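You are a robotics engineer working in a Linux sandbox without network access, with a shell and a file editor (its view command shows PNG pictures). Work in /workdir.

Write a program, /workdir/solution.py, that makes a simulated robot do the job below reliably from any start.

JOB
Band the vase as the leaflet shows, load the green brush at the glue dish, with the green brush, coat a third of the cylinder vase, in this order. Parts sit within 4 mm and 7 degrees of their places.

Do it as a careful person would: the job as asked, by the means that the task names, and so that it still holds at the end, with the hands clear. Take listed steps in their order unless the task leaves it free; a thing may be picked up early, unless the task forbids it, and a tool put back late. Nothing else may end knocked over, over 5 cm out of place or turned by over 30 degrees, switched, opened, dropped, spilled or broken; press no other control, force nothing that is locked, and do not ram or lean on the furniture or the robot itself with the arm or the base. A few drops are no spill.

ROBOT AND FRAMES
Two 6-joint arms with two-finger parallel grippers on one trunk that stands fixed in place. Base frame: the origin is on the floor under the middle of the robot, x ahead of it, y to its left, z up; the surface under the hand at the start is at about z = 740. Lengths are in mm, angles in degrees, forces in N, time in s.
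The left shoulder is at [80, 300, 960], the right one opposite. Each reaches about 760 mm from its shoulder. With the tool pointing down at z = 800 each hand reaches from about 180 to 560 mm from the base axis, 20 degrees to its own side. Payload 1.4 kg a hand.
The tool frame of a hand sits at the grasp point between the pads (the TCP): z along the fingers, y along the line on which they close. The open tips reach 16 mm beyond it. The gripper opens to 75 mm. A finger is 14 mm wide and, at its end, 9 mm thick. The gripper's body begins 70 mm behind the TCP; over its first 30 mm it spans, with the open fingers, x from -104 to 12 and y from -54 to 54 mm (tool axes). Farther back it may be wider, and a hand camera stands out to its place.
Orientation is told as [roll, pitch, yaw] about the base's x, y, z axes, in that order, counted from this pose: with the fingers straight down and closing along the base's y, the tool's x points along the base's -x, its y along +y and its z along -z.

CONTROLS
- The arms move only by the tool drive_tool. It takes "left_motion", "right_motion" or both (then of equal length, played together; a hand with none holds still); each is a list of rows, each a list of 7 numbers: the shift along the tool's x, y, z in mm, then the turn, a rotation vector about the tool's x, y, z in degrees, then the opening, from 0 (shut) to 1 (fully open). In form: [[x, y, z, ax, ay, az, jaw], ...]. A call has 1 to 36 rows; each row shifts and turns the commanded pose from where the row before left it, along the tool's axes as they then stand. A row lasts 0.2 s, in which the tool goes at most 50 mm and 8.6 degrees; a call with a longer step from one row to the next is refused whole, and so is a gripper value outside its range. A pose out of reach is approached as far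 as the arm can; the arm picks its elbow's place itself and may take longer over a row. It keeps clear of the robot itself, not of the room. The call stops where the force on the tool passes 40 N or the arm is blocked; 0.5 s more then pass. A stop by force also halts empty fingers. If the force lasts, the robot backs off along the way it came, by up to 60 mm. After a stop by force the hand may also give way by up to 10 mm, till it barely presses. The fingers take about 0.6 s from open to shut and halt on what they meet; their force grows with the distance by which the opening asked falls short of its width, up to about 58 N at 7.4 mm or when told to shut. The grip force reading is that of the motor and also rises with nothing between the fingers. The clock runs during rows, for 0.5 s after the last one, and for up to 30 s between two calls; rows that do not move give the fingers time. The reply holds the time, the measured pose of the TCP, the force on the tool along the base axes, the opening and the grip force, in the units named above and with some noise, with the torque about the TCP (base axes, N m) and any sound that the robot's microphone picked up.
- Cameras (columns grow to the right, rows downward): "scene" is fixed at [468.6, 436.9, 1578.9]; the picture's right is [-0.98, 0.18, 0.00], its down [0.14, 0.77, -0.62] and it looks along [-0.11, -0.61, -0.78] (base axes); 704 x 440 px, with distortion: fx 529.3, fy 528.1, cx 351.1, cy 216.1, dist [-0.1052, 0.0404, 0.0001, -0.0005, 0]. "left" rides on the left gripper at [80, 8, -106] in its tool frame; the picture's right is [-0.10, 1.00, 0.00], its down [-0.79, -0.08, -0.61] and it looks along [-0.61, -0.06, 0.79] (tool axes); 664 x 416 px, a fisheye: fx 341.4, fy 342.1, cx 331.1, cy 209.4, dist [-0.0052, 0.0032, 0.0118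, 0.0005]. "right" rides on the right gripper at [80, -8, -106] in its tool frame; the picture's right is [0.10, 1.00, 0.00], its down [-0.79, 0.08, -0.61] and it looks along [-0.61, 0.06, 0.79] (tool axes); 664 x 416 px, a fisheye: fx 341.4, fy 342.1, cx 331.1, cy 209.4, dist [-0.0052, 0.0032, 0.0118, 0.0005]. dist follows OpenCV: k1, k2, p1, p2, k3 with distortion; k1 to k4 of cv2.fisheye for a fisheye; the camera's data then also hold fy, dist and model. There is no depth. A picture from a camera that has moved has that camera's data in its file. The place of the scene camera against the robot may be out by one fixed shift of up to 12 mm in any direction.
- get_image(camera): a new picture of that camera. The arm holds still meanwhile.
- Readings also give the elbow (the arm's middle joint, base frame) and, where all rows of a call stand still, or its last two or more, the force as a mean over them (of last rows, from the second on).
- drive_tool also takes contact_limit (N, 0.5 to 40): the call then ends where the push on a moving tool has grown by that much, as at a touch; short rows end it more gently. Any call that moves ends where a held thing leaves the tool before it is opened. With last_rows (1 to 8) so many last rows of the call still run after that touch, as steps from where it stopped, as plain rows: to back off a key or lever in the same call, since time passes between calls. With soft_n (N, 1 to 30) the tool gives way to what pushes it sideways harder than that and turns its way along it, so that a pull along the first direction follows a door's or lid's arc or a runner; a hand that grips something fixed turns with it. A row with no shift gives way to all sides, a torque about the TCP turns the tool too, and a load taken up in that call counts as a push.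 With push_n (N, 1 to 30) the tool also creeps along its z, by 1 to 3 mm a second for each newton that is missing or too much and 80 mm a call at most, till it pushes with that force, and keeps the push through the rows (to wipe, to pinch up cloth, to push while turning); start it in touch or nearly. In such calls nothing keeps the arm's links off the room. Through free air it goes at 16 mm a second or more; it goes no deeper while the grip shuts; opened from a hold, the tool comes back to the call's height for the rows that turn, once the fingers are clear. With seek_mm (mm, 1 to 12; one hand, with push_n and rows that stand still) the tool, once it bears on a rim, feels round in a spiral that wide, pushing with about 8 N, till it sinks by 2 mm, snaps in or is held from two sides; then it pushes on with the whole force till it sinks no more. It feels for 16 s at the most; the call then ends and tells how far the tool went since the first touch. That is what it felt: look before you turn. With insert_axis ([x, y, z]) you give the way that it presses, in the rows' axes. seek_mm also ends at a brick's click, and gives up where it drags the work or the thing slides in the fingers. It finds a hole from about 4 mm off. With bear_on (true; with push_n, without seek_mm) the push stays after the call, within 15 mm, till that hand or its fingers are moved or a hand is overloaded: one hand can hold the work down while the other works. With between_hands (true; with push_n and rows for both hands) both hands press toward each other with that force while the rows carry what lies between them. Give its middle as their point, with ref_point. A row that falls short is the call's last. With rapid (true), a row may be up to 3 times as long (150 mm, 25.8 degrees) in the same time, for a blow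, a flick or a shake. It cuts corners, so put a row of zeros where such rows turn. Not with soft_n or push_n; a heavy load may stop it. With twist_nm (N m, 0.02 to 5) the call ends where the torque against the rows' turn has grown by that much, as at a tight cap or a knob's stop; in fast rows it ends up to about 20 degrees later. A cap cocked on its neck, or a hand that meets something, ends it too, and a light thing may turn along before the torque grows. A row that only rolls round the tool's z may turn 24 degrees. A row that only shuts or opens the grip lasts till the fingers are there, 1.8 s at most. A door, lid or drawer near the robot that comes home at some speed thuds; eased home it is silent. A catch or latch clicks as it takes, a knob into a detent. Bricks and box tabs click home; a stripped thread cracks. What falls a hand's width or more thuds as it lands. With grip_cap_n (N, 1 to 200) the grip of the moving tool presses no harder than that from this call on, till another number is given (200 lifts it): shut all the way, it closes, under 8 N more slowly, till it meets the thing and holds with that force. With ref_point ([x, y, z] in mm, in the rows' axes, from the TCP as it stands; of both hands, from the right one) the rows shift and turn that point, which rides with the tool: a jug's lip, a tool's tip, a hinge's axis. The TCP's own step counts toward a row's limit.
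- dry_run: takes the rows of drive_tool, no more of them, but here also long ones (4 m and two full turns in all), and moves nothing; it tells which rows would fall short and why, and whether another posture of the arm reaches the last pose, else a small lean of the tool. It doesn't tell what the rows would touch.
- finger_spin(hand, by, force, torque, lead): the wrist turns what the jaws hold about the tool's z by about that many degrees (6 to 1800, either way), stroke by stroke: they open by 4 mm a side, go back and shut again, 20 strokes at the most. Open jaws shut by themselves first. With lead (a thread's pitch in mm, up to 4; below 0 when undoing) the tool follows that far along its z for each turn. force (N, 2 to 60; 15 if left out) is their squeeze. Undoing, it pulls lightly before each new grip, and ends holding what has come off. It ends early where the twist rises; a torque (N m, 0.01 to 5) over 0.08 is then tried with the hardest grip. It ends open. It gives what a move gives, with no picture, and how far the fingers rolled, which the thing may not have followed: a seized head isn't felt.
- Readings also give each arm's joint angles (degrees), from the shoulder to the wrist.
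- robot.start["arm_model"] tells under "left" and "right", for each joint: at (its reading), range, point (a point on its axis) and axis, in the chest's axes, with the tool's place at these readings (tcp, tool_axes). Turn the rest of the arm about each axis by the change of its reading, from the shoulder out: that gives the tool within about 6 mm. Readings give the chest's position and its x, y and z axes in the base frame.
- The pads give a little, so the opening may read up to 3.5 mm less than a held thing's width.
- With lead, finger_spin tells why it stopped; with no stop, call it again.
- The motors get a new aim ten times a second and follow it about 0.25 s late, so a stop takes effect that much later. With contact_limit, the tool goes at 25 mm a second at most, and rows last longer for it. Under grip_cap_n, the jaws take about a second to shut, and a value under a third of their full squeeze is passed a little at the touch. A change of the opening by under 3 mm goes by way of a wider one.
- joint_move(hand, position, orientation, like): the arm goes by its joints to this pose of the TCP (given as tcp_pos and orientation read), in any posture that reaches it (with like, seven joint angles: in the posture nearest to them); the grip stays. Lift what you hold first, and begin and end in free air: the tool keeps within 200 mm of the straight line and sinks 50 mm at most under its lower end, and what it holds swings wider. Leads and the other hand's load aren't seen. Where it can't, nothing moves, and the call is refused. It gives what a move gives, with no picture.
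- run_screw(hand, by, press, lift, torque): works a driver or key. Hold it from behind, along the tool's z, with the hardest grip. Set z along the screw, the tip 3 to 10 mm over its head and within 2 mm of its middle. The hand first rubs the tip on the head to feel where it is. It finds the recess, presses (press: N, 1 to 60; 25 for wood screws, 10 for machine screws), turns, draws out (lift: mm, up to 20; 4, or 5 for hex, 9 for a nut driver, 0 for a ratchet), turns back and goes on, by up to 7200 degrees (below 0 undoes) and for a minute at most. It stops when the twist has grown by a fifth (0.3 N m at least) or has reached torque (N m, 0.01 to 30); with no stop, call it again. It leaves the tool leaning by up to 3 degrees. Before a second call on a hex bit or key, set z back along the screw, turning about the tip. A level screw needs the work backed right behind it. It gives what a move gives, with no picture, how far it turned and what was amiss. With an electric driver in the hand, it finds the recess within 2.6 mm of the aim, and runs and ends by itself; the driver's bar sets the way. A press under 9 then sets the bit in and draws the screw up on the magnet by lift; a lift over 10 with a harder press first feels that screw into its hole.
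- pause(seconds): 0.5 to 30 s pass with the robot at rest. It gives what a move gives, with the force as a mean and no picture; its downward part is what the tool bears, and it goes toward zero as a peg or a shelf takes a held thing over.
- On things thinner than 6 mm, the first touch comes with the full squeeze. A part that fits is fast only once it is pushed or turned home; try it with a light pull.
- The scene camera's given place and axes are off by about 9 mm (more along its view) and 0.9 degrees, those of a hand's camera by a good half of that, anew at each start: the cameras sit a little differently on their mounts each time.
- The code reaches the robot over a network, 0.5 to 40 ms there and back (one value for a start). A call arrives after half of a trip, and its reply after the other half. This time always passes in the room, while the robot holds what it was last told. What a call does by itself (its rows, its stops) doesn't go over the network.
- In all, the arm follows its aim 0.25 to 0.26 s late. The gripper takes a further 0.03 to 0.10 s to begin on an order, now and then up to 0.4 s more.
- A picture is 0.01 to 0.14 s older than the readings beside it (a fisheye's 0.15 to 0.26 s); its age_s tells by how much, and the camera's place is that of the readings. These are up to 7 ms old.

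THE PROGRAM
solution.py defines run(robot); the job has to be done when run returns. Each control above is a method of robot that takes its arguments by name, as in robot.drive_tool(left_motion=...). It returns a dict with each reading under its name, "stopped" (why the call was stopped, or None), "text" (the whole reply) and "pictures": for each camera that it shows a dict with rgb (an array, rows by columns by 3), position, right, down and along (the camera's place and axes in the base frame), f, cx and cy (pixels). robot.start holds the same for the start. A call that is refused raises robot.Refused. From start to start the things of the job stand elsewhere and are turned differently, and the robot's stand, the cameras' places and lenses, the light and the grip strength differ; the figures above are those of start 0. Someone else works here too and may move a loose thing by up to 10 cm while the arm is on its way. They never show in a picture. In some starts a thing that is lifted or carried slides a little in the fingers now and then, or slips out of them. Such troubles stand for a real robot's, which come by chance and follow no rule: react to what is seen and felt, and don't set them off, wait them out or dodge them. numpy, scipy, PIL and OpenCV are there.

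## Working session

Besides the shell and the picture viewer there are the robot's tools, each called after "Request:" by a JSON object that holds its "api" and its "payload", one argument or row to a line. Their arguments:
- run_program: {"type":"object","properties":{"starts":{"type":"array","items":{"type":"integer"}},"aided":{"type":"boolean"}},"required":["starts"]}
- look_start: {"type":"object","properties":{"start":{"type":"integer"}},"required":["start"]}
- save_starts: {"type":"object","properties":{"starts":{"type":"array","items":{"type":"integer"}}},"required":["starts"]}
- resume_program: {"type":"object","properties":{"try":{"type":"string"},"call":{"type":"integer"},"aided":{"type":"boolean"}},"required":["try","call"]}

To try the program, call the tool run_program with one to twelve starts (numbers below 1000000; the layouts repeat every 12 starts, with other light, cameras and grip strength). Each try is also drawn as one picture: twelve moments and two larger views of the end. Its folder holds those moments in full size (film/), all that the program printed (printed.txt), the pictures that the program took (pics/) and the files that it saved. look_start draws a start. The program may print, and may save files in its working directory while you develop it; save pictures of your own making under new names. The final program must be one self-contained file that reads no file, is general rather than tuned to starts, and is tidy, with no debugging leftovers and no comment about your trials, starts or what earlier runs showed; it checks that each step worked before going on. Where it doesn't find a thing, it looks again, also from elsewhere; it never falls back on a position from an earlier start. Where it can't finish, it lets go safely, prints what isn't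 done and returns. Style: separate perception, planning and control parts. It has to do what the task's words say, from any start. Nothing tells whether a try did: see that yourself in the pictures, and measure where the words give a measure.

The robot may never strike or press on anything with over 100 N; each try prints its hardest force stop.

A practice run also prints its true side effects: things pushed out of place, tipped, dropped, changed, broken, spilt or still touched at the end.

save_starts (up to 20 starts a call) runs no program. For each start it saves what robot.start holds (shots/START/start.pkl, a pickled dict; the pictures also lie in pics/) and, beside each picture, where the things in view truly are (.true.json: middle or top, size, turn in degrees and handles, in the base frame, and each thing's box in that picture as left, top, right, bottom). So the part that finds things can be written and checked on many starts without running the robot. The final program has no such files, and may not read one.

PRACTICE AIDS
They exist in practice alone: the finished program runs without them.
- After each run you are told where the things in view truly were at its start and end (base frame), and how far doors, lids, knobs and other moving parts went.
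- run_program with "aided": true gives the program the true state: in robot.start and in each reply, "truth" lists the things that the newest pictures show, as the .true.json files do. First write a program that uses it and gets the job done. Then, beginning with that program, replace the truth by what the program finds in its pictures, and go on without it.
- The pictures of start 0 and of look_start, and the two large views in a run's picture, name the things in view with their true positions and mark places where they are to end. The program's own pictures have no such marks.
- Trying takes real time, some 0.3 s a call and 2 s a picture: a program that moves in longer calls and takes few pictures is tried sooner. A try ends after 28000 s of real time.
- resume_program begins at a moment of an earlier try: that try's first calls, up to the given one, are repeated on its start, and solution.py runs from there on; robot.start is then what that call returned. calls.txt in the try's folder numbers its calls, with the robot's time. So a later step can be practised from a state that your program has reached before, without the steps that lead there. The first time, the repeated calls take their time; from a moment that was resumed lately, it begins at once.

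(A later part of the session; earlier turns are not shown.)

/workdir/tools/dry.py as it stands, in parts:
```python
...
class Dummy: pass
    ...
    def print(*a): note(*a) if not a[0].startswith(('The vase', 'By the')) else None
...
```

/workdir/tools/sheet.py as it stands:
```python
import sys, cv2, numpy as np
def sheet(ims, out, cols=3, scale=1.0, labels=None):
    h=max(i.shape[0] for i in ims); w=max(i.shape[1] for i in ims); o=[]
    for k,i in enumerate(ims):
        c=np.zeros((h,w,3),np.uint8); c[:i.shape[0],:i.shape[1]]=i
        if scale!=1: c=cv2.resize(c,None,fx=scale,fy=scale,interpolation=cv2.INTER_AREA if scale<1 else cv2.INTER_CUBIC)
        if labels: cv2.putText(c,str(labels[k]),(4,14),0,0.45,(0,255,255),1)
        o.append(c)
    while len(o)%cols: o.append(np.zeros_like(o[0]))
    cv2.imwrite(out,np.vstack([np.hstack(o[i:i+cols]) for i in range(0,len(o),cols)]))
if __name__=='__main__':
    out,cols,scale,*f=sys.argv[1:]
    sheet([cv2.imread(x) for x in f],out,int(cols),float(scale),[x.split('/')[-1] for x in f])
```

```bash
cd /workdir; tools/lg.sh 041_start119 703 760 200; cat src/70_assembly.py
```

```text
 703 1548.7  > back_out left
 703 1548.7  > back_out right
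 703 1548.7 > locate
 705 1552.2  look left V211
 706 1555.5  go left <275.0,320.0,985.0 t0.0 y180> = None err [-0.21  0.96  0.76  0.34  0.19 -0.05] q [  5.  -1. 105.  78.  89.   5.]
 708 1559.0  look right V212
 709 1562.5  go right <275.0,-320.0,985.0 t0.0 y180> = None err [ 0.41 -0.39  0.64 -0.22  0.2   0.1 ] q [ -5.  -2. 106.  75.  89.  -2.]
 710 1562.5  look scene V213
 710 1562.5   search = (M(<860.1,-379.1,740.0 t8.7 y0> s0.37 n188) M(<854.1,-385.9,740.5 t6.3 y0> s0.30 n188) M(<847.6,-365.8,741.6 t7.0 y0> s0.29 n224) M(<636.9,193.0,737.2 t12.1 y-1> s0.20 n328)) cp
 710 1562.5   check_seat (V211 V213) lipped band 0.42 = False None
 710 1562.5  find (V211 V212 V213) (lipped band) = None {leaflet:<598.8,-121.4,740.0 t0.0 y-137> glue dish:<653.9,171.6,738.4 t0.8 y41> pedestal:<502.6,16.5,748.2 t0.2 y-0> vase:<502.7,16.6,798.2 t0.2
 712 1568.5  look right V214
 714 1570.8  look right V215
 715 1573.7  go right <275.0,-320.0,985.0 t0.0 y180> = None err [-0.92  0.9   0.1  -0.14  0.2   0.4 ] q [ -4.  -2. 107.  75.  89.  -2.]
 717 1576.8  look left V216
 720 1580.7  look left V217
 721 1584.0  go left <275.0,320.0,985.0 t0.0 y180> = None err [-2.96  1.44 -0.1   0.34  0.15 -0.03] q [  5.  -2. 106.  78.  89.   5.]
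 722 1584.0  look scene V218
 722 1584.0   search = (M(<636.7,192.7,737.2 t12.2 y-1> s0.20 n768) M(<859.9,-377.8,740.3 t8.9 y-0> s0.19 n706) M(<351.4,4.7,745.0 t6.6 y0> s0.18 n622) M(<668.1,153.5,738.3 t11.9 y-0> s0.18 n720)) cpu
 722 1584.0   check_seat (V211 V217) lipped band 0.42 = False None
 722 1584.0  find (V211 V212 V213 V214 V215 V216 V217 V218) (lipped band) = None {leaflet:<598.8,-121.4,740.0 t0.0 y-137> glue dish:<653.9,171.6,738.4 t0.8 y41> pedestal:<502.6,16.5,748.2 t0.2 y-0> va
 724 1594.9  look left V219
 726 1597.9  look left V220
 727 1601.8  go left <275.0,320.0,985.0 t0.0 y180> = None err [ 1.45  1.39  2.03  0.26  0.06 -0.14] q [  5.  -1. 105.  78.  89.   5.]
 729 1604.2  look right V221
 730 1606.7  go right <275.0,-320.0,985.0 t0.0 y180> = None err [ 1.17 -1.39  0.59 -0.11 -0.6   0.1 ] q [ -5.  -2. 107.  75.  89.  -3.]
 731 1606.7  look scene V222
 731 1606.7   search = (M(<631.0,193.6,739.9 t13.3 y-1> s0.22 n985) M(<860.0,-378.4,739.8 t9.5 y-0> s0.19 n956) M(<350.9,-0.2,751.7 t5.2 y-0> s0.16 n982) M(<676.4,151.3,741.2 t12.0 y1> s0.15 n903)) cp
 731 1606.7   check_seat (V211 V217) lipped band 0.42 = False None
 731 1606.7  find (V211 V212 V213 V214 V215 V216 V217 V218) (lipped band) = None {leaflet:<598.8,-121.4,740.0 t0.0 y-137> glue dish:<653.9,171.6,738.4 t0.8 y41> pedestal:<502.6,16.5,748.2 t0.2 y-0> va
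 733 1620.3  look right V223
 734 1624.0  SOUND (heard: thud, thud, thud)
 735 1624.0  look right V224
 736 1626.9  go right <275.0,-320.0,985.0 t0.0 y180> = None err [-0.3   1.04  2.04  0.18  0.07 -0.18] q [ -5.  -2. 106.  75.  88.  -2.]
 739 1631.0  look left V225
 740 1634.2  go left <275.0,320.0,985.0 t0.0 y180> = None err [ 0.75  1.86  0.01  0.26 -0.02  0.07] q [  6.  -1. 106.  78.  89.   5.]
 741 1634.2  look scene V226
 741 1634.2   search = (M(<631.0,193.5,740.1 t13.5 y-0> s0.22 n1218) M(<860.0,-378.4,739.8 t9.5 y-0> s0.20 n1143) M(<669.8,150.1,739.0 t13.3 y-1> s0.19 n1208) M(<351.1,4.4,744.5 t6.3 y0> s0.17 n1265))
 741 1634.2   check_seat (V211 V217) lipped band 0.42 = False None
 741 1634.2  find (V211 V212 V213 V214 V215 V216 V217 V218) (lipped band) = None {leaflet:<598.8,-121.4,740.0 t0.0 y-137> glue dish:<653.9,171.6,738.4 t0.8 y41> pedestal:<502.6,16.5,748.2 t0.2 y-0> va
 741 1634.2 PRINT Setback in 'find the things': the lipped band cannot be found.
 741 1634.2 > recover
 743 1646.0  > back_out left
 743 1646.0  > back_out right
 743 1646.0 > put_away
 743 1646.0 PRINT Not done: find the things; seat the lipped band; check the banded vase.
 743 1646.0 PRINT By the glue that has left the bristles, about 38% of the vase is coated.
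 743 1646.0 END {leaflet:<598.8,-121.4,740.0 t0.0 y-137> glue dish:<653.9,171.6,738.4 t0.8 y41> pedestal:<502.6,16.5,748.2 t0.2 y-0> vase:<502.7,16.6,798.2 t0.2 y-0> wide band:<502.8,16.7,812.2 t0.2 y

# ======================================================================================
# The job: finding the things and putting the vase together
# ======================================================================================

LAST_GAP, FIRST_DEPTH = 10.0, 12.0


class Builder(Worker):
    """Finds things, takes them and seats them."""

    def __init__(self, robot):
        super().__init__(robot)
        self.vain_searches = 0

    def begin(self):
        """Learn how the cameras sit, clear the view and find the board roughly."""
        pictures = self.robot.start["pictures"]
        for hand, arm in self.arms.items():
            self.calibration.find_mount(View(pictures[hand]), arm.posture)
        views = [self.view_of(picture, camera) for camera, picture in pictures.items()]
        for hand in HANDS:
            with contextlib.suppress(Setback):
                self.slide(hand, parking_pose(hand), 200)
        self.calibration.expect_board(views + [self.look("scene")])

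    def locate(self):
        """Look around, round by round, until no thing is missing."""
        free = [hand for hand, arm in self.arms.items() if arm.held is None]
        views = [self.look(hand) for hand in HANDS if hand not in free]
        for looks in lookouts(self.calibration.board, self.scene.last_seen(self.missing()), free):
            for hand, point, distance, elevation in looks:
                if any(look[0] != hand for look in looks):
                    self.park(OTHER[hand])
                views.append(self.look_at(hand, point, distance, elevation))
            self.park(hand)
            views = [view for view in views if view is not None] + [self.look("scene")]
            if not self.calibration.board_settled or sum(map(self.calibration.revise, views)) < 2:
                self.scene.settle_board(views)
            self.scene.find(views, self.missing())
            if not self.missing():
                self.vain_searches = 0
                return
        self.vain_searches += 1
        raise Setback("the " + " and the ".join(kind.name for kind in self.missing()) + " cannot be found")

    def confirm(self, views, kind, close_up=False):
        if not self.scene.confirm(views, kind, close_up):
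            raise Setback(f"the {kind.name} is not where it was")

    def holder_of(self, kind):
        return next((hand for hand, arm in self.arms.items() if arm.held is kind), None)

    def close_on(self, kind, grasp, sight):
        """Come up to a thing and grip it. On the way, `sight` is given views from which to correct the thing's believed place."""
        hand, arm = grasp.hand, self.arms[grasp.hand]

        def aim():
            return self.scene.places[kind] @ inverse(grasp.in_hand)

        arm.grasp = grasp
        arm.grip(grasp.opening)
        self.go(hand, backed_off(aim(), grasp.stand_off))
        sight(self.look(hand))
        self.slide(hand, backed_off(aim(), 0.55 * grasp.stand_off), 60)
        sight(self.look(hand))
        self.reach(hand, aim())
        arm.grip(0)
        place = self.scene.lift(kind)
        if not grasp.holds_at(arm.opening):
            raise Setback(f"the fingers have not closed on the {kind.name}")
        arm.held, arm.in_hand = kind, squared(kind, inverse(self.tool(hand)) @ place, grasp)

    def take(self, kind, grasp):
        """Grip a thing and lift it. A part that slides far through the fingers is let down again."""
        hand, arm = grasp.hand, self.arms[grasp.hand]
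        self.close_on(kind, grasp, lambda view: self.confirm([view], kind))
        gripped, place = arm.in_hand, self.tool(hand) @ arm.in_hand
        self.slide(hand, shifted(self.tool(hand), LIFT * Z), free=False)
        self.check_grip(hand)
        if kind.radius and slip_between(gripped, arm.in_hand)[0] > 15:
            self.slide(hand, shifted(place, -2 * Z) @ inverse(arm.in_hand), 25, free=False)
            self.release(hand)
            self.withdraw(hand, grasp.stand_off)
            raise Setback(f"the {kind.name} has slid through the fingers")

    def check_grip(self, hand, view=None, must_see=True):
        """Feel that a thing is still held, and see how it sits in the fingers."""
        arm = self.arms[hand]
        if not arm.grasp.holds_at(arm.opening):
            raise Setback(f"the {arm.held.name} has slipped out of the fingers")
        crosswise = arm.held is BRUSH and not arm.grasp.for_painting
        guess = squared(BRUSH, arm.in_hand, arm.grasp) if crosswise else arm.in_hand
        in_hand = self.scene.in_hand([view or self.look(hand, learn=False)], arm.held, self.tool(hand), guess, arm.grasp.spread, crosswise)
        if in_hand is not None:
            arm.in_hand = in_hand
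        elif must_see:
            raise Setback(f"the {arm.held.name} does not sit in the fingers as it should")

    def release(self, hand):
        """Open the fingers, and believe the thing to stay where it is."""
        arm = self.arms[hand]
        self.scene.places[arm.held] = self.tool(hand) @ arm.in_hand
        arm.held = None
        arm.grip(arm.grasp.opening)

    def fetch(self, kind):
        """Take a part so that it can be seated, after moving it first if it lies too awkwardly."""
        for moved in (False, True):
            self.park_both()
            grasp = plan_grasp(self.scene, kind, self.scene.places[kind], clasps(kind), self.empty_space)
            if grasp is not None:
                return self.take(kind, grasp)
            if not moved:
                self.move(kind)
        raise Setback(f"no hand can take the {kind.name}")

    def move(self, kind):
        """Stand a round thing on a better place."""
        self.park_both()
        plan = plan_move(self.scene, kind, self.empty_space)
        if plan is None:
            raise Setback(f"no hand can move the {kind.name} to a better place")
        grasp, site = plan
        self.take(kind, grasp)
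        self.set_down(grasp.hand, [site])

    def set_down(self, hand, sites):
        """Stand a held round thing on the first of some level places that will do."""
        arm = self.arms[hand]
        kind, space = arm.held, self.empty_space(hand, opening=arm.grasp.opening)
        for site in sites:
            effort, spin = best_arrival(space, kind, arm.in_hand, site, 0)
            if effort < math.inf:
                break
        else:
            raise Setback(f"the {kind.name} cannot be set down")
        self.park(OTHER[hand])
        self.go(hand, shifted(spun(site, spin), hover_of(kind) * Z) @ inverse(arm.in_hand))
        self.check_grip(hand, must_see=False)
        self.slide(hand, shifted(spun(site, spin), -3 * Z) @ inverse(arm.in_hand), 25, free=False)
        self.release(hand)
        self.scene.places[kind] = self.scene.levelled(self.scene.places[kind])
        self.withdraw(hand, 80)
        self.confirm([self.look(hand)], kind)

    def watch(self, hand, point, tools):
        """Have a hand look at a point from the side, out of the way of some poses of the other hand."""
        space, other = self.space(hand), self.space(OTHER[hand])
        busy = [replace(space, other_arm=other.balls_at(joints)) for joints in map(other.joints_for, tools) if joints is not None]
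        aside = (joints for joints in viewpoints(space, point, 230, 20) if all(each.clearance(joints) > 32 for each in busy))
        if not self.try_go(hand, aside):
            raise Setback(f"the {hand} hand finds no place to watch from")
        return self.look(hand)

    def line_up(self, hand, approach, aside):
        """Bring a held part square over its seat, or as far aside of it as asked. Gives its foot and the gap that is left."""
        doubt = 4.0
        for _ in range(8):
            measured = approach.measure({camera: self.look(camera, learn=False) for camera in HANDS}, self.tool(hand), doubt)
            if measured is None:
                raise Setback(f"the {approach.kind.name} and its seat are not both to be seen")
            (offset, lean), doubt = measured, 2.0
            self.arms[hand].in_hand = approach.seen[hand][0]
            part = self.tool(hand) @ self.arms[hand].in_hand
            foot, gap = part[:3, 3], -offset[2]
            downward = self.descent(hand, foot)[1]
            miss = offset + aside - gap * downward
            if length(lean) > 2.0 or length(miss) > 4.0 or not 4 < gap < 18:
                self.slide(hand, nudged(part, np.r_[offset + aside - LAST_GAP * downward, lean]) @ inverse(part) @ self.tool(hand), 25)
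            elif length(miss) > approach.seat.slack:
                self.nudge(hand, foot, miss, 0.6 * approach.seat.slack)
            else:
                break
        return foot, gap

    def insert(self, hand, approach):
        """Lower a part into the mouth of its seat, trying a little to each side if it stands on the rim. Gives its depth."""
        outward = direction(bearing_from(hand, self.tool(hand)[:3, 3]))
        for aside in (0 * Z, 0 * Z, outward, -outward, np.cross(Z, outward), np.cross(outward, Z)):
            foot, gap = self.line_up(hand, approach, aside * approach.seat.slack)
            travel = self.lower(hand, foot, gap + FIRST_DEPTH)
            if travel > gap + 5.5:
                return travel - gap
            self.lower(hand, foot - travel * Z, -LAST_GAP)
        raise Setback(f"the {approach.kind.name} does not go into its seat")

    def seat(self, kind):
        """Put a part on its base, under the eyes of both hands."""
        if self.holder_of(kind) is None:
            self.fetch(kind)
        hand, seat = self.holder_of(kind), SEATS[kind]
        arm, watcher = self.arms[hand], OTHER[hand]
        mouth, depth = seat_of(self.scene, kind, arm.in_hand)
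        effort, spin = best_arrival(self.empty_space(hand, [VASE]), kind, arm.in_hand, mouth, depth)
        if effort == math.inf:
            self.set_down(hand, free_sites(self.scene, kind, mouth)[:30:3])
            raise Setback(f"the {kind.name} cannot be brought to its seat in this grip")

        def tool_at(height):
            return spun(self.scene.places[seat.base], spin) @ pose(position=(seat.mouth + height) * Z) @ inverse(arm.in_hand)

        planned = arm.in_hand
        self.park(watcher)
        self.go(hand, tool_at(hover_of(kind)))
        self.check_grip(hand)
        if np.any(slip_between(planned, arm.in_hand) > (8, 6)):
            raise Setback(f"the {kind.name} has shifted in the fingers")
        self.confirm([self.watch(watcher, mouth[:3, 3], [tool_at(-depth), backed_off(tool_at(-depth), 80)])], seat.base)
        entered = self.insert(hand, Approach(self.scene, kind, arm.in_hand))
        home = depth + (2 if depth >= seat.mouth - seat.rest else 0)
        self.slide(hand, shifted(self.tool(hand), (entered - home) * mouth[:3, 2]), 30, free=False)
        self.release(hand)
        self.withdraw(hand, 85)
        views = [self.look(hand), self.look_at(watcher, carry(self.scene.places[seat.base], (seat.rest + 15) * Z), 240, 25)]
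        if not self.scene.check_seat([view for view in views if view], kind):
            raise Setback(f"the {kind.name} does not sit in its place")
```

```bash
cd /workdir; cat tools/show.py; cat src/65_hands.py src/50_room.py src/52_plans.py
```

```text
# show.py RUN out.png scale size  n[:what] ...   : views with the believed outlines (red) and the true ones (green), cropped around a thing
exec(open('/workdir/tools/dev.py').read())
KN = dict(pedestal=PEDESTAL, vase=VASE, wide=WIDE_BAND, lipped=LIPPED_BAND, brush=BRUSH, dish=DISH)
def views_of(run, wanted):
    folder = glob.glob(f'/workdir/runs/{run}*')[0]; shots = pickle.load(open(folder + '/shots.pkl', 'rb'))[0]; ns = {shots[k]['n'] for k in wanted}
    vs, C = load_run(folder, lambda s: s['n'] in ns); by = {v.shot['n']: v for v in vs}
    out = [by[shots[k]['n']] for k in wanted]
    for v in out:
        v.places = {k: v.shot['places'][k.name] for k in KINDS if k.name in v.shot['places']}
        for h, (n, H) in v.shot['held'].items(): v.places[next(k for k in KINDS if k.name == n)] = v.shot['tools'][h] @ H
    return out
if __name__ == '__main__':
    run, out, s, size = sys.argv[1], sys.argv[2], int(sys.argv[3]), int(sys.argv[4]); tiles = []
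    specs = [a.split(':') for a in sys.argv[5:]]
    for v, sp in zip(views_of(run, [int(a[0]) for a in specs]), specs):
        im = canvas(v, s)
        if len(sp) < 4 or sp[3] != 'raw':
            for k, P in v.places.items():
                if k is not LEAFLET: draw(im, v, shape_among([k], v.places), P, s, (0, 0, 255), 0.8)
        if len(sp) > 1: im = around(im, v, carry(v.places[KN[sp[1]]], (float(sp[2]) if len(sp) > 2 else 0) * (X if sp[1] == 'brush' else Z)), s, size)
        im = im.copy(); cv2.putText(im, f'V{sp[0]} {v.cam}', (4, 16), 0, 0.55, (0, 255, 255), 1); tiles.append(im)
    cols = max(1, min(len(tiles), 1500 // tiles[0].shape[1])); H, W = max(t.shape[0] for t in tiles), max(t.shape[1] for t in tiles)
    tiles = [cv2.copyMakeBorder(t, 0, H - t.shape[0], 0, W - t.shape[1], 0) for t in tiles]; tiles += [tiles[0] * 0] * (-len(tiles) % cols)
    cv2.imwrite(out, np.vstack([np.hstack(tiles[k:k + cols]) for k in range(0, len(tiles), cols)]))
# ======================================================================================
# Control: both arms and the cameras
# ======================================================================================

class Worker:
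    """Looks, and moves the arms through the scene."""

    def __init__(self, robot):
        self.robot, self.scene = robot, Scene()
        self.calibration = self.scene.calibration
        listeners = []
        self.arms = {hand: Arm(robot, hand, listeners) for hand in HANDS}

    def tool(self, hand):
        return self.calibration.tool(self.arms[hand].posture)

    def missing(self):
        held = [arm.held for arm in self.arms.values()]
        return [kind for kind in KINDS if kind not in self.scene.places and kind not in held]

    def on_tool(self, hand):
        arm = self.arms[hand]
        held = [] if arm.held is None else [carry_balls(arm.in_hand, arm.held.balls)]
        return np.vstack([hand_balls(hand, arm.opening), *held])

    def space(self, hand, without=()):
        other = OTHER[hand]
        other_arm = body_balls(self.calibration.frames(other, self.arms[other].joints), self.on_tool(other))
        solids = self.scene.solids(without) + self.scene.unexplored(self.missing())
        return Space(self.calibration, hand, self.on_tool(hand), self.scene.ground(), solids, other_arm, self.arms[hand].shunned)

    def empty_space(self, hand, without=(), opening=FULL_OPENING):
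        """The room for a hand that is open and empty, once the other one is parked."""
        other = OTHER[hand]
        parked = body_balls(link_frames(other, solve_joints(other, parking_pose(other))), hand_balls(other, FULL_OPENING))
        return replace(self.space(hand, without), on_tool=hand_balls(hand, opening), other_arm=parked)

    def view_of(self, picture, camera):
        """A picture, placed as well as is known, with the robot's own body marked in it."""
        view = View(picture)
        view.posture = self.arms[camera].posture if camera in HANDS else None
        view.pose = self.calibration.camera(view)[0]
        for hand, arm in self.arms.items():
            if hand == camera:
                for hull in gripper_hulls(hand, arm.opening):
                    view.hide(carry(self.tool(hand), hull))
            else:
                view.hide_behind_balls(body_balls(self.calibration.frames(hand, arm.joints), hand_balls(hand, arm.opening)))
        view.hide_behind_boxes([solid for solid in TRUNK if not solid.round])
        return view

    def look(self, camera, learn=True):
        """A new view. What it shows of the board improves the calibration, unless that is to hold still."""
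        view = self.view_of(self.robot.get_image(camera=camera)["pictures"][camera], camera)
        if learn and self.calibration.board_settled:
            self.calibration.learn(view)
        return view

    def try_go(self, hand, postures):
        """Go to the first of some postures to which there is a clear way."""
        space = self.space(hand)
        for joints in itertools.islice(postures, 5):
            path = None if joints is None else space.route(self.arms[hand].angles, joints)
            if path is not None:
                self.arms[hand].follow(path)
                return True
        return False

    def go(self, hand, tool):
        if not self.try_go(hand, [self.calibration.joints_for(hand, tool, slack=1.5)]):
            raise Setback(f"there is no clear way for the {hand} hand")

    def slide(self, hand, tool, speed=50.0, free=True):
        """Move the tool in a straight line, to one pose or through several."""
        path, space = [self.arms[hand].angles], self.space(hand)
        for corner in np.reshape(tool, (-1, 4, 4)):
            leg = space.line(path[-1], corner, 3)
            if leg is None:
                raise Setback(f"the {hand} hand cannot reach that far")
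            path.extend(leg[1:])
        self.arms[hand].follow(np.array(path), speed, free)

    def reach(self, hand, tool):
        """Slide to a pose, and once more if the joints have stuck short of it."""
        for speed, free, good_enough in ((40, True, 3.2), (20, False, 9.0)):
            self.slide(hand, tool, speed, free)
            if length(difference(self.tool(hand), tool)[:3]) < good_enough:
                return
        raise Setback(f"something holds the {hand} hand back")

    def withdraw(self, hand, distance):
        """Draw a hand back along its fingers, as far as it can up to a distance."""
        space, arm = self.space(hand), self.arms[hand]
        for share in (1.0, 0.7, 0.4):
            path = space.line(arm.angles, backed_off(self.tool(hand), share * distance))
            if path is not None and space.clearance(path[-1]) > min(space.clearance(path[0]), 5):
                return arm.follow(path, 80)

    def back_out(self, hand):
        """Take a hand that is near something straight away from it. A part may be on its seat, so it only goes up."""
        space, arm, tool = self.space(hand), self.arms[hand], self.tool(hand)
        gap = space.clearance(arm.angles)
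        ways = [Z] if arm.held in (PEDESTAL, *SEATS) else [-tool[:3, 2], Z]
        for way, distance in itertools.product(ways, (90, 130, 50)):
            path = space.line(arm.angles, shifted(tool, distance * way))
            if gap < 20 and path is not None and space.clearance(path[-1]) > max(gap + 3, -5 if arm.held else -math.inf):
                return arm.follow(path, 70)

    def is_parked(self, hand):
        return length(difference(self.tool(hand), parking_pose(hand))[:3]) < 25

    def park(self, hand):
        if not self.is_parked(hand):
            self.go(hand, parking_pose(hand))

    def park_both(self):
        """Park the hands in whichever order leaves them a way."""
        with contextlib.suppress(Setback):
            self.park("left")
        self.park("right")
        self.park("left")

    def look_at(self, hand, point, distance, elevation):
        """A view of a point from about this distance and height, or None where the hand cannot get one."""
        return self.look(hand) if self.try_go(hand, viewpoints(self.space(hand), point, distance, elevation)) else None

    def descent(self, hand, point):
        """How a point on the tool moves per degree of each joint, and per mm that the shoulder alone lowers it."""
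        slopes = joint_jacobian(self.calibration.frames(hand, self.arms[hand].joints), point)[:3]
        return slopes, slopes[:, SHOULDER] / -slopes[2, SHOULDER]

    def nudge(self, hand, point, shift, within):
        """Shift a point on the tool sideways, by tenths of a mm, counted across the way that it will descend."""
        arm = self.arms[hand]
        on_tool, goal = local(self.tool(hand), point), point + shift
        slopes, downward = self.descent(hand, point)
        across = np.c_[np.eye(2), downward[:2]]
        pairs = ([3, 4], [2, 4], [3, 0], [2, 0])
        joints = next((pair for pair in pairs if np.linalg.svd(across @ slopes[:, pair])[1][-1] > 1.3), pairs[-1])
        trim = np.zeros(2)
        for _ in range(3):
            miss = across @ (goal - carry(self.tool(hand), on_tool))
            if length(miss) < within:
                break
            angles = arm.angles[joints] + np.linalg.solve(across @ slopes[:, joints], miss)
            arm.wiggle(joints, angles + trim)
            trim += 0.6 * (angles - arm.angles[joints])

    def lower(self, hand, point, distance):
        """Lower a point on the tool by the shoulder alone, till it is there or meets something. Tells how far it went."""
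        on_tool, travel = local(self.tool(hand), point), 0.0
        for _ in range(3):
            self.arms[hand].turn_shoulder((travel - distance) / self.descent(hand, point)[0][2, SHOULDER])
            before, travel = travel, point[2] - carry(self.tool(hand), on_tool)[2]
            if (distance - travel) * np.sign(distance) < 3 or abs(travel - before) < 1.5:
                break
        return travel


# ======================================================================================
# Planning: what is in the way, and ways around it
# ======================================================================================

TABLE = block((-2000, -2000, 0), (2000, 2000, TABLE_Z))
TRUNK = [block((-300, -410, 858), (163, 410, 897)), block((-300, -200, 0), (110, 200, 860)), block((-150, -60, 890), (40, 60, 1700)),
         *(drum(58, 890, 1015).at(flat_pose(65, 300 * side, 0)) for side in (-1, 1))]
SELF_MARGIN, SELF_COMFORT = 12.0, 44.0


def ball_distance(points, balls):
    squares = dot(points, points)[..., None] - 2 * points @ balls[:, :3].T + dot(balls[:, :3], balls[:, :3])
    return (np.sqrt(np.abs(squares)) - balls[:, 3]).min(-1)


@dataclass
class Space:
    """The room as one arm finds it. `on_tool` is balls in its tool frame, `other_arm` balls in the base frame,
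    and `shunned` the postures in which the arm has lately met with a setback."""
    calibration: Calibration
    hand: str
    on_tool: np.ndarray
    ground: list
    solids: list
    other_arm: np.ndarray
    shunned: list

    def joints_for(self, tool, slack=0.0):
        return self.calibration.joints_for(self.hand, tool, slack=slack)

    def tool_at(self, joints):
        return self.calibration.frames(self.hand, joints)[..., 6, :, :]

    def balls_at(self, joints):
        return body_balls(self.calibration.frames(self.hand, joints), self.on_tool)

    def gaps(self, joints, grace=0.0):
        """The least gaps to the room and to the robot, for one posture or an array of them. Small parts may be nearer the ground by `grace`."""
        balls = self.balls_at(joints)
        centres, radii = balls[..., :3], balls[..., 3]
        room = [solid.distance(centres) + grace * (radii < 9.5) for solid in self.ground] + [solid.distance(centres) for solid in self.solids]
        robot, free = ball_distance(centres, self.other_arm), len(ARM_BALLS[1]) + len(ARM_BALLS[2])
        robot[..., free:] = np.min([robot[..., free:]] + [solid.distance(centres[..., free:, :]) for solid in TRUNK], axis=0)
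        return (np.min(room, axis=0) - radii).min(-1), (robot - radii).min(-1)

    def clearance(self, joints):
        """The least gap to anything, less the margin that the robot keeps to itself."""
        room, robot = self.gaps(joints)
        return np.minimum(room, robot - SELF_MARGIN)

    def setbacks_near(self, postures):
        return sum(np.any(joint_travel(postures - joints) < 10) for joints in self.shunned)

    def effort(self, tools, least_gap=4.0, grace=0.0):
        """How awkward some poses of the tool are together: infinite where one is out of reach or too near something."""
        postures = []
        for tool in tools:
            postures.append(self.joints_for(tool))
            if postures[-1] is None:
                return math.inf
        postures = np.array(postures)
        room, robot = (gaps.min() for gaps in self.gaps(postures, grace))
        if room < least_gap or robot < SELF_MARGIN:
            return math.inf
        cramped = np.maximum((8, 8, 25, 10, 12, 8) - joint_margins(postures).min(0), 0).sum()
        twisted = np.abs(postures[:, 4:] - JOINT_ZERO[4:]).mean(0) @ (2, 1)
        return max(least_gap + 18 - room, 0) + 1.3 * max(SELF_COMFORT - robot, 0) + 0.6 * cramped + 0.04 * twisted + 25 * self.setbacks_near(postures)

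    def in_sight(self, eye, point):
        """Whether nothing stands between an eye and the surroundings of a point."""
        sight = np.linspace(eye, point + 75 * unit(eye - point), 14)
        gaps = [solid.distance(sight) for solid in self.solids + TRUNK if solid.opaque] + [ball_distance(sight, self.other_arm)]
        return np.min(gaps) > 15

    def line(self, start, tool, slack=1.5):
        """Postures that take the tool straight from a posture to a pose, or None."""
        origin = self.tool_at(start)
        step = difference(tool, origin)
        count = math.ceil(max(length(step[:3]) / 12, length(step[3:]) / 4, 1))
        path = [start] + [self.joints_for(blend(origin, tool, k / count), slack) for k in range(1, count + 1)]
        return None if any(joints is None for joints in path) else np.array(path)

    def is_clear(self, corners, margin):
        """Whether a way keeps its margin, which may shrink toward ends that are themselves near something."""
        path = spaced(np.array(corners), 1.5)
        gaps = self.clearance(path)
        travel = np.r_[0, np.cumsum(joint_travel(np.diff(path, axis=0)))]
        needed = np.minimum(gaps[0] - 1.5 + 0.7 * travel, gaps[-1] - 1.5 + 0.7 * (travel[-1] - travel))
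        return bool(np.all(gaps >= np.minimum(needed, margin)))

    def route(self, start, goal):
        """A short clear way between two postures, with a smaller margin only where it must be; or None."""
        rng = np.random.default_rng(0)
        for margin, scatter in itertools.product((22, 15, 9), (8, 16, 30)):
            if self.is_clear([start, goal], margin):
                return spaced(np.array([start, goal]), 2.0)
            shares = np.sort(rng.uniform(0, 1, (150, 2, 1)), axis=1)
            bends = rng.normal(0, scatter, (150, 1, 6)) + rng.normal(0, scatter / 2, (150, 2, 6)) + scatter * UPWARD
            stops = np.clip(start + (goal - start) * shares + bends, JOINT_LOW, JOINT_HIGH)
            ways = [np.array([start, *pair, goal]) for pair in stops[self.clearance(stops).min(1) > margin]]
            for way in sorted(ways, key=lambda w: joint_travel(np.diff(w, axis=0)).sum())[:40]:
                if self.is_clear(way, margin):
                    return spaced(way, 2.0)
        return None


UPWARD = np.array([0, -0.7, -0.2, 0.3, 0, 0])


def joint_travel(change):
    """How far a change of posture moves the hand, counted in degrees of the shoulder."""
    return np.linalg.norm(change * np.array([1, 1, 1, 0.6, 0.5, 0.3]), axis=-1)


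def spaced(corners, spacing):
    """Postures at even steps along a way that is given by its corners."""
    legs = [np.linspace(a, b, math.ceil(joint_travel(b - a) / spacing + 1e-6) + 1)[1:] for a, b in zip(corners, corners[1:])]
    return np.vstack([corners[:1], *legs])


# ======================================================================================
# Planning: where to look from
# ======================================================================================

def bearing_from(hand, point):
    return heading(np.asarray(point) - (60, 300 * SIDE[hand], 0))


def viewpoints(space, point, distance, elevation, bearing=None, leeway=math.inf):
    """Postures from which the hand's camera has a point in plain view, those nearest to the wish first and shunned ones last."""
    mount = space.calibration.mount[space.hand]
    aim = mount[:3, :3] @ turn(15 * X) @ Z
    ahead = bearing_from(space.hand, point)
    bearing = ahead if bearing is None else bearing
    options = itertools.product(ahead + np.arange(-100, 101, 12.5), range(-30, 70, 8), (1.0, 1.2, 1.45, 1.8))
    options = [(abs(wrap(yaw - bearing)) * 0.6 + abs(67 - tilt - elevation) + 60 * (farther - 1), yaw, tilt, farther) for yaw, tilt, farther in options]
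    shunned = []
    for _, yaw, tilt, farther in sorted(option for option in options if option[0] < leeway):
        rotation = tool_rotation(yaw, tilt)
        eye = point - rotation @ aim * distance * farther
        joints = space.joints_for(pose(rotation, eye - rotation @ mount[:3, 3]))
        if joints is not None and np.all(joint_margins(joints) > (3, 3, 18, 3, 3, 3)) and space.clearance(joints) > 25 and space.in_sight(eye, point):
            if space.setbacks_near(joints):
                shunned.append(joints)
            else:
                yield joints
    yield from shunned


def parking_pose(hand):
    return pose(tool_rotation(0), (275, 320 * SIDE[hand], 985))


def lookouts(board, near, free):
    """The rounds of a search, each a list of looks: hand, point, distance and elevation. Only free hands look near a last known place."""
    rounds = [(("right", 0, 0, 380, 55), ("right", 170, -20, 330, 75), ("left", 0, 0, 380, 55), ("left", -250, 0, 330, 55)),
              (("left", -120, -90, 300, 70), ("left", -330, 110, 300, 45), ("right", 220, 90, 300, 60)),
              (("right", -120, 100, 330, 45), ("right", 260, -90, 300, 80), ("left", 120, -110, 330, 60))]
    if near is not None:
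        yield [(hand, near, 320, 55) for hand in free] + [(hand, near + 90 * Z, 300, 25) for hand in free if len(free) == 1]
    for looks in rounds:
        yield [(hand, carry(board, (x, y, 0)), distance, elevation) for hand, x, y, distance, elevation in looks]
```

```bash
cd /workdir; export OMP_NUM_THREADS=1; python tools/show.py 041_start119 viz/a.png 4 230 189:vase:140 193:vase:140 190:vase:140 194:vase:140 201:vase:140 197:vase:140; sed -n 730,738p runs/041_start119/calls.txt | cut -c1-300; grep -n "V223\|V224" runs/041_start119/log.txt | cut -c1-200 | head; python - <<'E'
import json
for l in open('/workdir/runs/041_start119/moves.jsonl'):
    d=json.loads(l)
    if d.get('n') in (733,734,735,732): print(str(d)[:1500]); print()
E
```

```text
730 1606.7 s drive_tool
731 1606.7 s get_image
732 1620.3 s drive_tool
733 1620.3 s get_image
734 1624.0 s drive_tool
735 1624.0 s get_image
736 1626.9 s drive_tool
737 1630.1 s drive_tool
738 1631.0 s drive_tool
2220: 733 1620.3  look right V223
2222: 735 1624.0  look right V224
{'n': 732, 'hand': 'right', 'speed': 210.0, 'free': True, 'held': None, 'start': [-4.697, -2.486, 106.54, 74.602, 88.447, -2.432], 'goal': [26.24, 53.19, 40.762, 67.023, 83.281, -11.106], 'got': [26.572, 53.355, 40.992, 66.586, 83.2, -10.996], 'side': [1.0, 1.0, -1.0, -1.0, -1.0, -1.0], 'turning': [1.0, 1.0, -1.0, -1.0, -1.0, -1.0], 'bias': [0.081, -0.078, -0.12, -0.144, 0.014, 0.191], 'extra': [0.036, 0.056, 0.109, 0.099, -0.207, -0.134], 'command': [26.581, 53.69, 40.37, 66.615, 83.076, -11.279]}

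{'n': 734, 'hand': 'right', 'speed': 210.0, 'free': True, 'held': None, 'start': [26.437, 53.315, 40.992, 66.656, 83.295, -10.796], 'goal': [41.342, 23.549, 98.381, 77.958, 81.906, 17.392], 'got': [41.259, 23.494, 98.447, 77.968, 81.811, 17.141], 'side': [1.0, -1.0, 1.0, 1.0, -1.0, 1.0], 'turning': [1.0, -1.0, 1.0, 1.0, -1.0, 1.0], 'bias': [-0.017, -0.141, -0.234, 0.04, 0.007, 0.036], 'extra': [0.021, 0.046, 0.128, 0.07, -0.206, -0.109], 'command': [41.58, 23.024, 98.425, 78.254, 81.694, 17.799]}
```

View /workdir/viz/a.png

```text
read_image /workdir/viz/a.png failed: ret.returncode=1, ret.stderr=b'convert: the picture is 1840x11040 pixels; each side may be at most 4096\n'
```

```bash
cd /workdir; export OMP_NUM_THREADS=1; python tools/show.py 041_start119 viz/a.png 4 60 189:vase:140 193:vase:140 190:vase:140 194:vase:140 201:vase:140 197:vase:140 189:vase:140:raw 193:vase:140:raw 190:vase:140:raw 194:vase:140:raw 201:vase:140:raw 197:vase:140:raw; grep -n "def around" -A8 tools/dev.py
```

```text
22:def around(im, view, point, s=2, size=90):
23-    u = np.round(view.project(point) * s).astype(int); p = cv2.copyMakeBorder(im, size * s, size * s, size * s, size * s, 0)
24-    u = np.clip(u, 0, [im.shape[1], im.shape[0]]); return p[u[1]:u[1] + 2 * size * s, u[0]:u[0] + 2 * size * s]
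25-def fit_mount(view, hand, opening):
26-    view.pose = nominal_mount(hand); T = transport(view.eye, np.zeros(3))
27-    m = align([view], finger_shape(hand, opening), pose(), T @ np.diag(np.square([4.5, 3.5, 5, .3, .05, .3])) @ T.T, 800)
28-    view.pose = view.given
29-    return inverse(m.pose) @ nominal_mount(hand), m.support
30-def mask_hand(view, hand, mount, opening):
```

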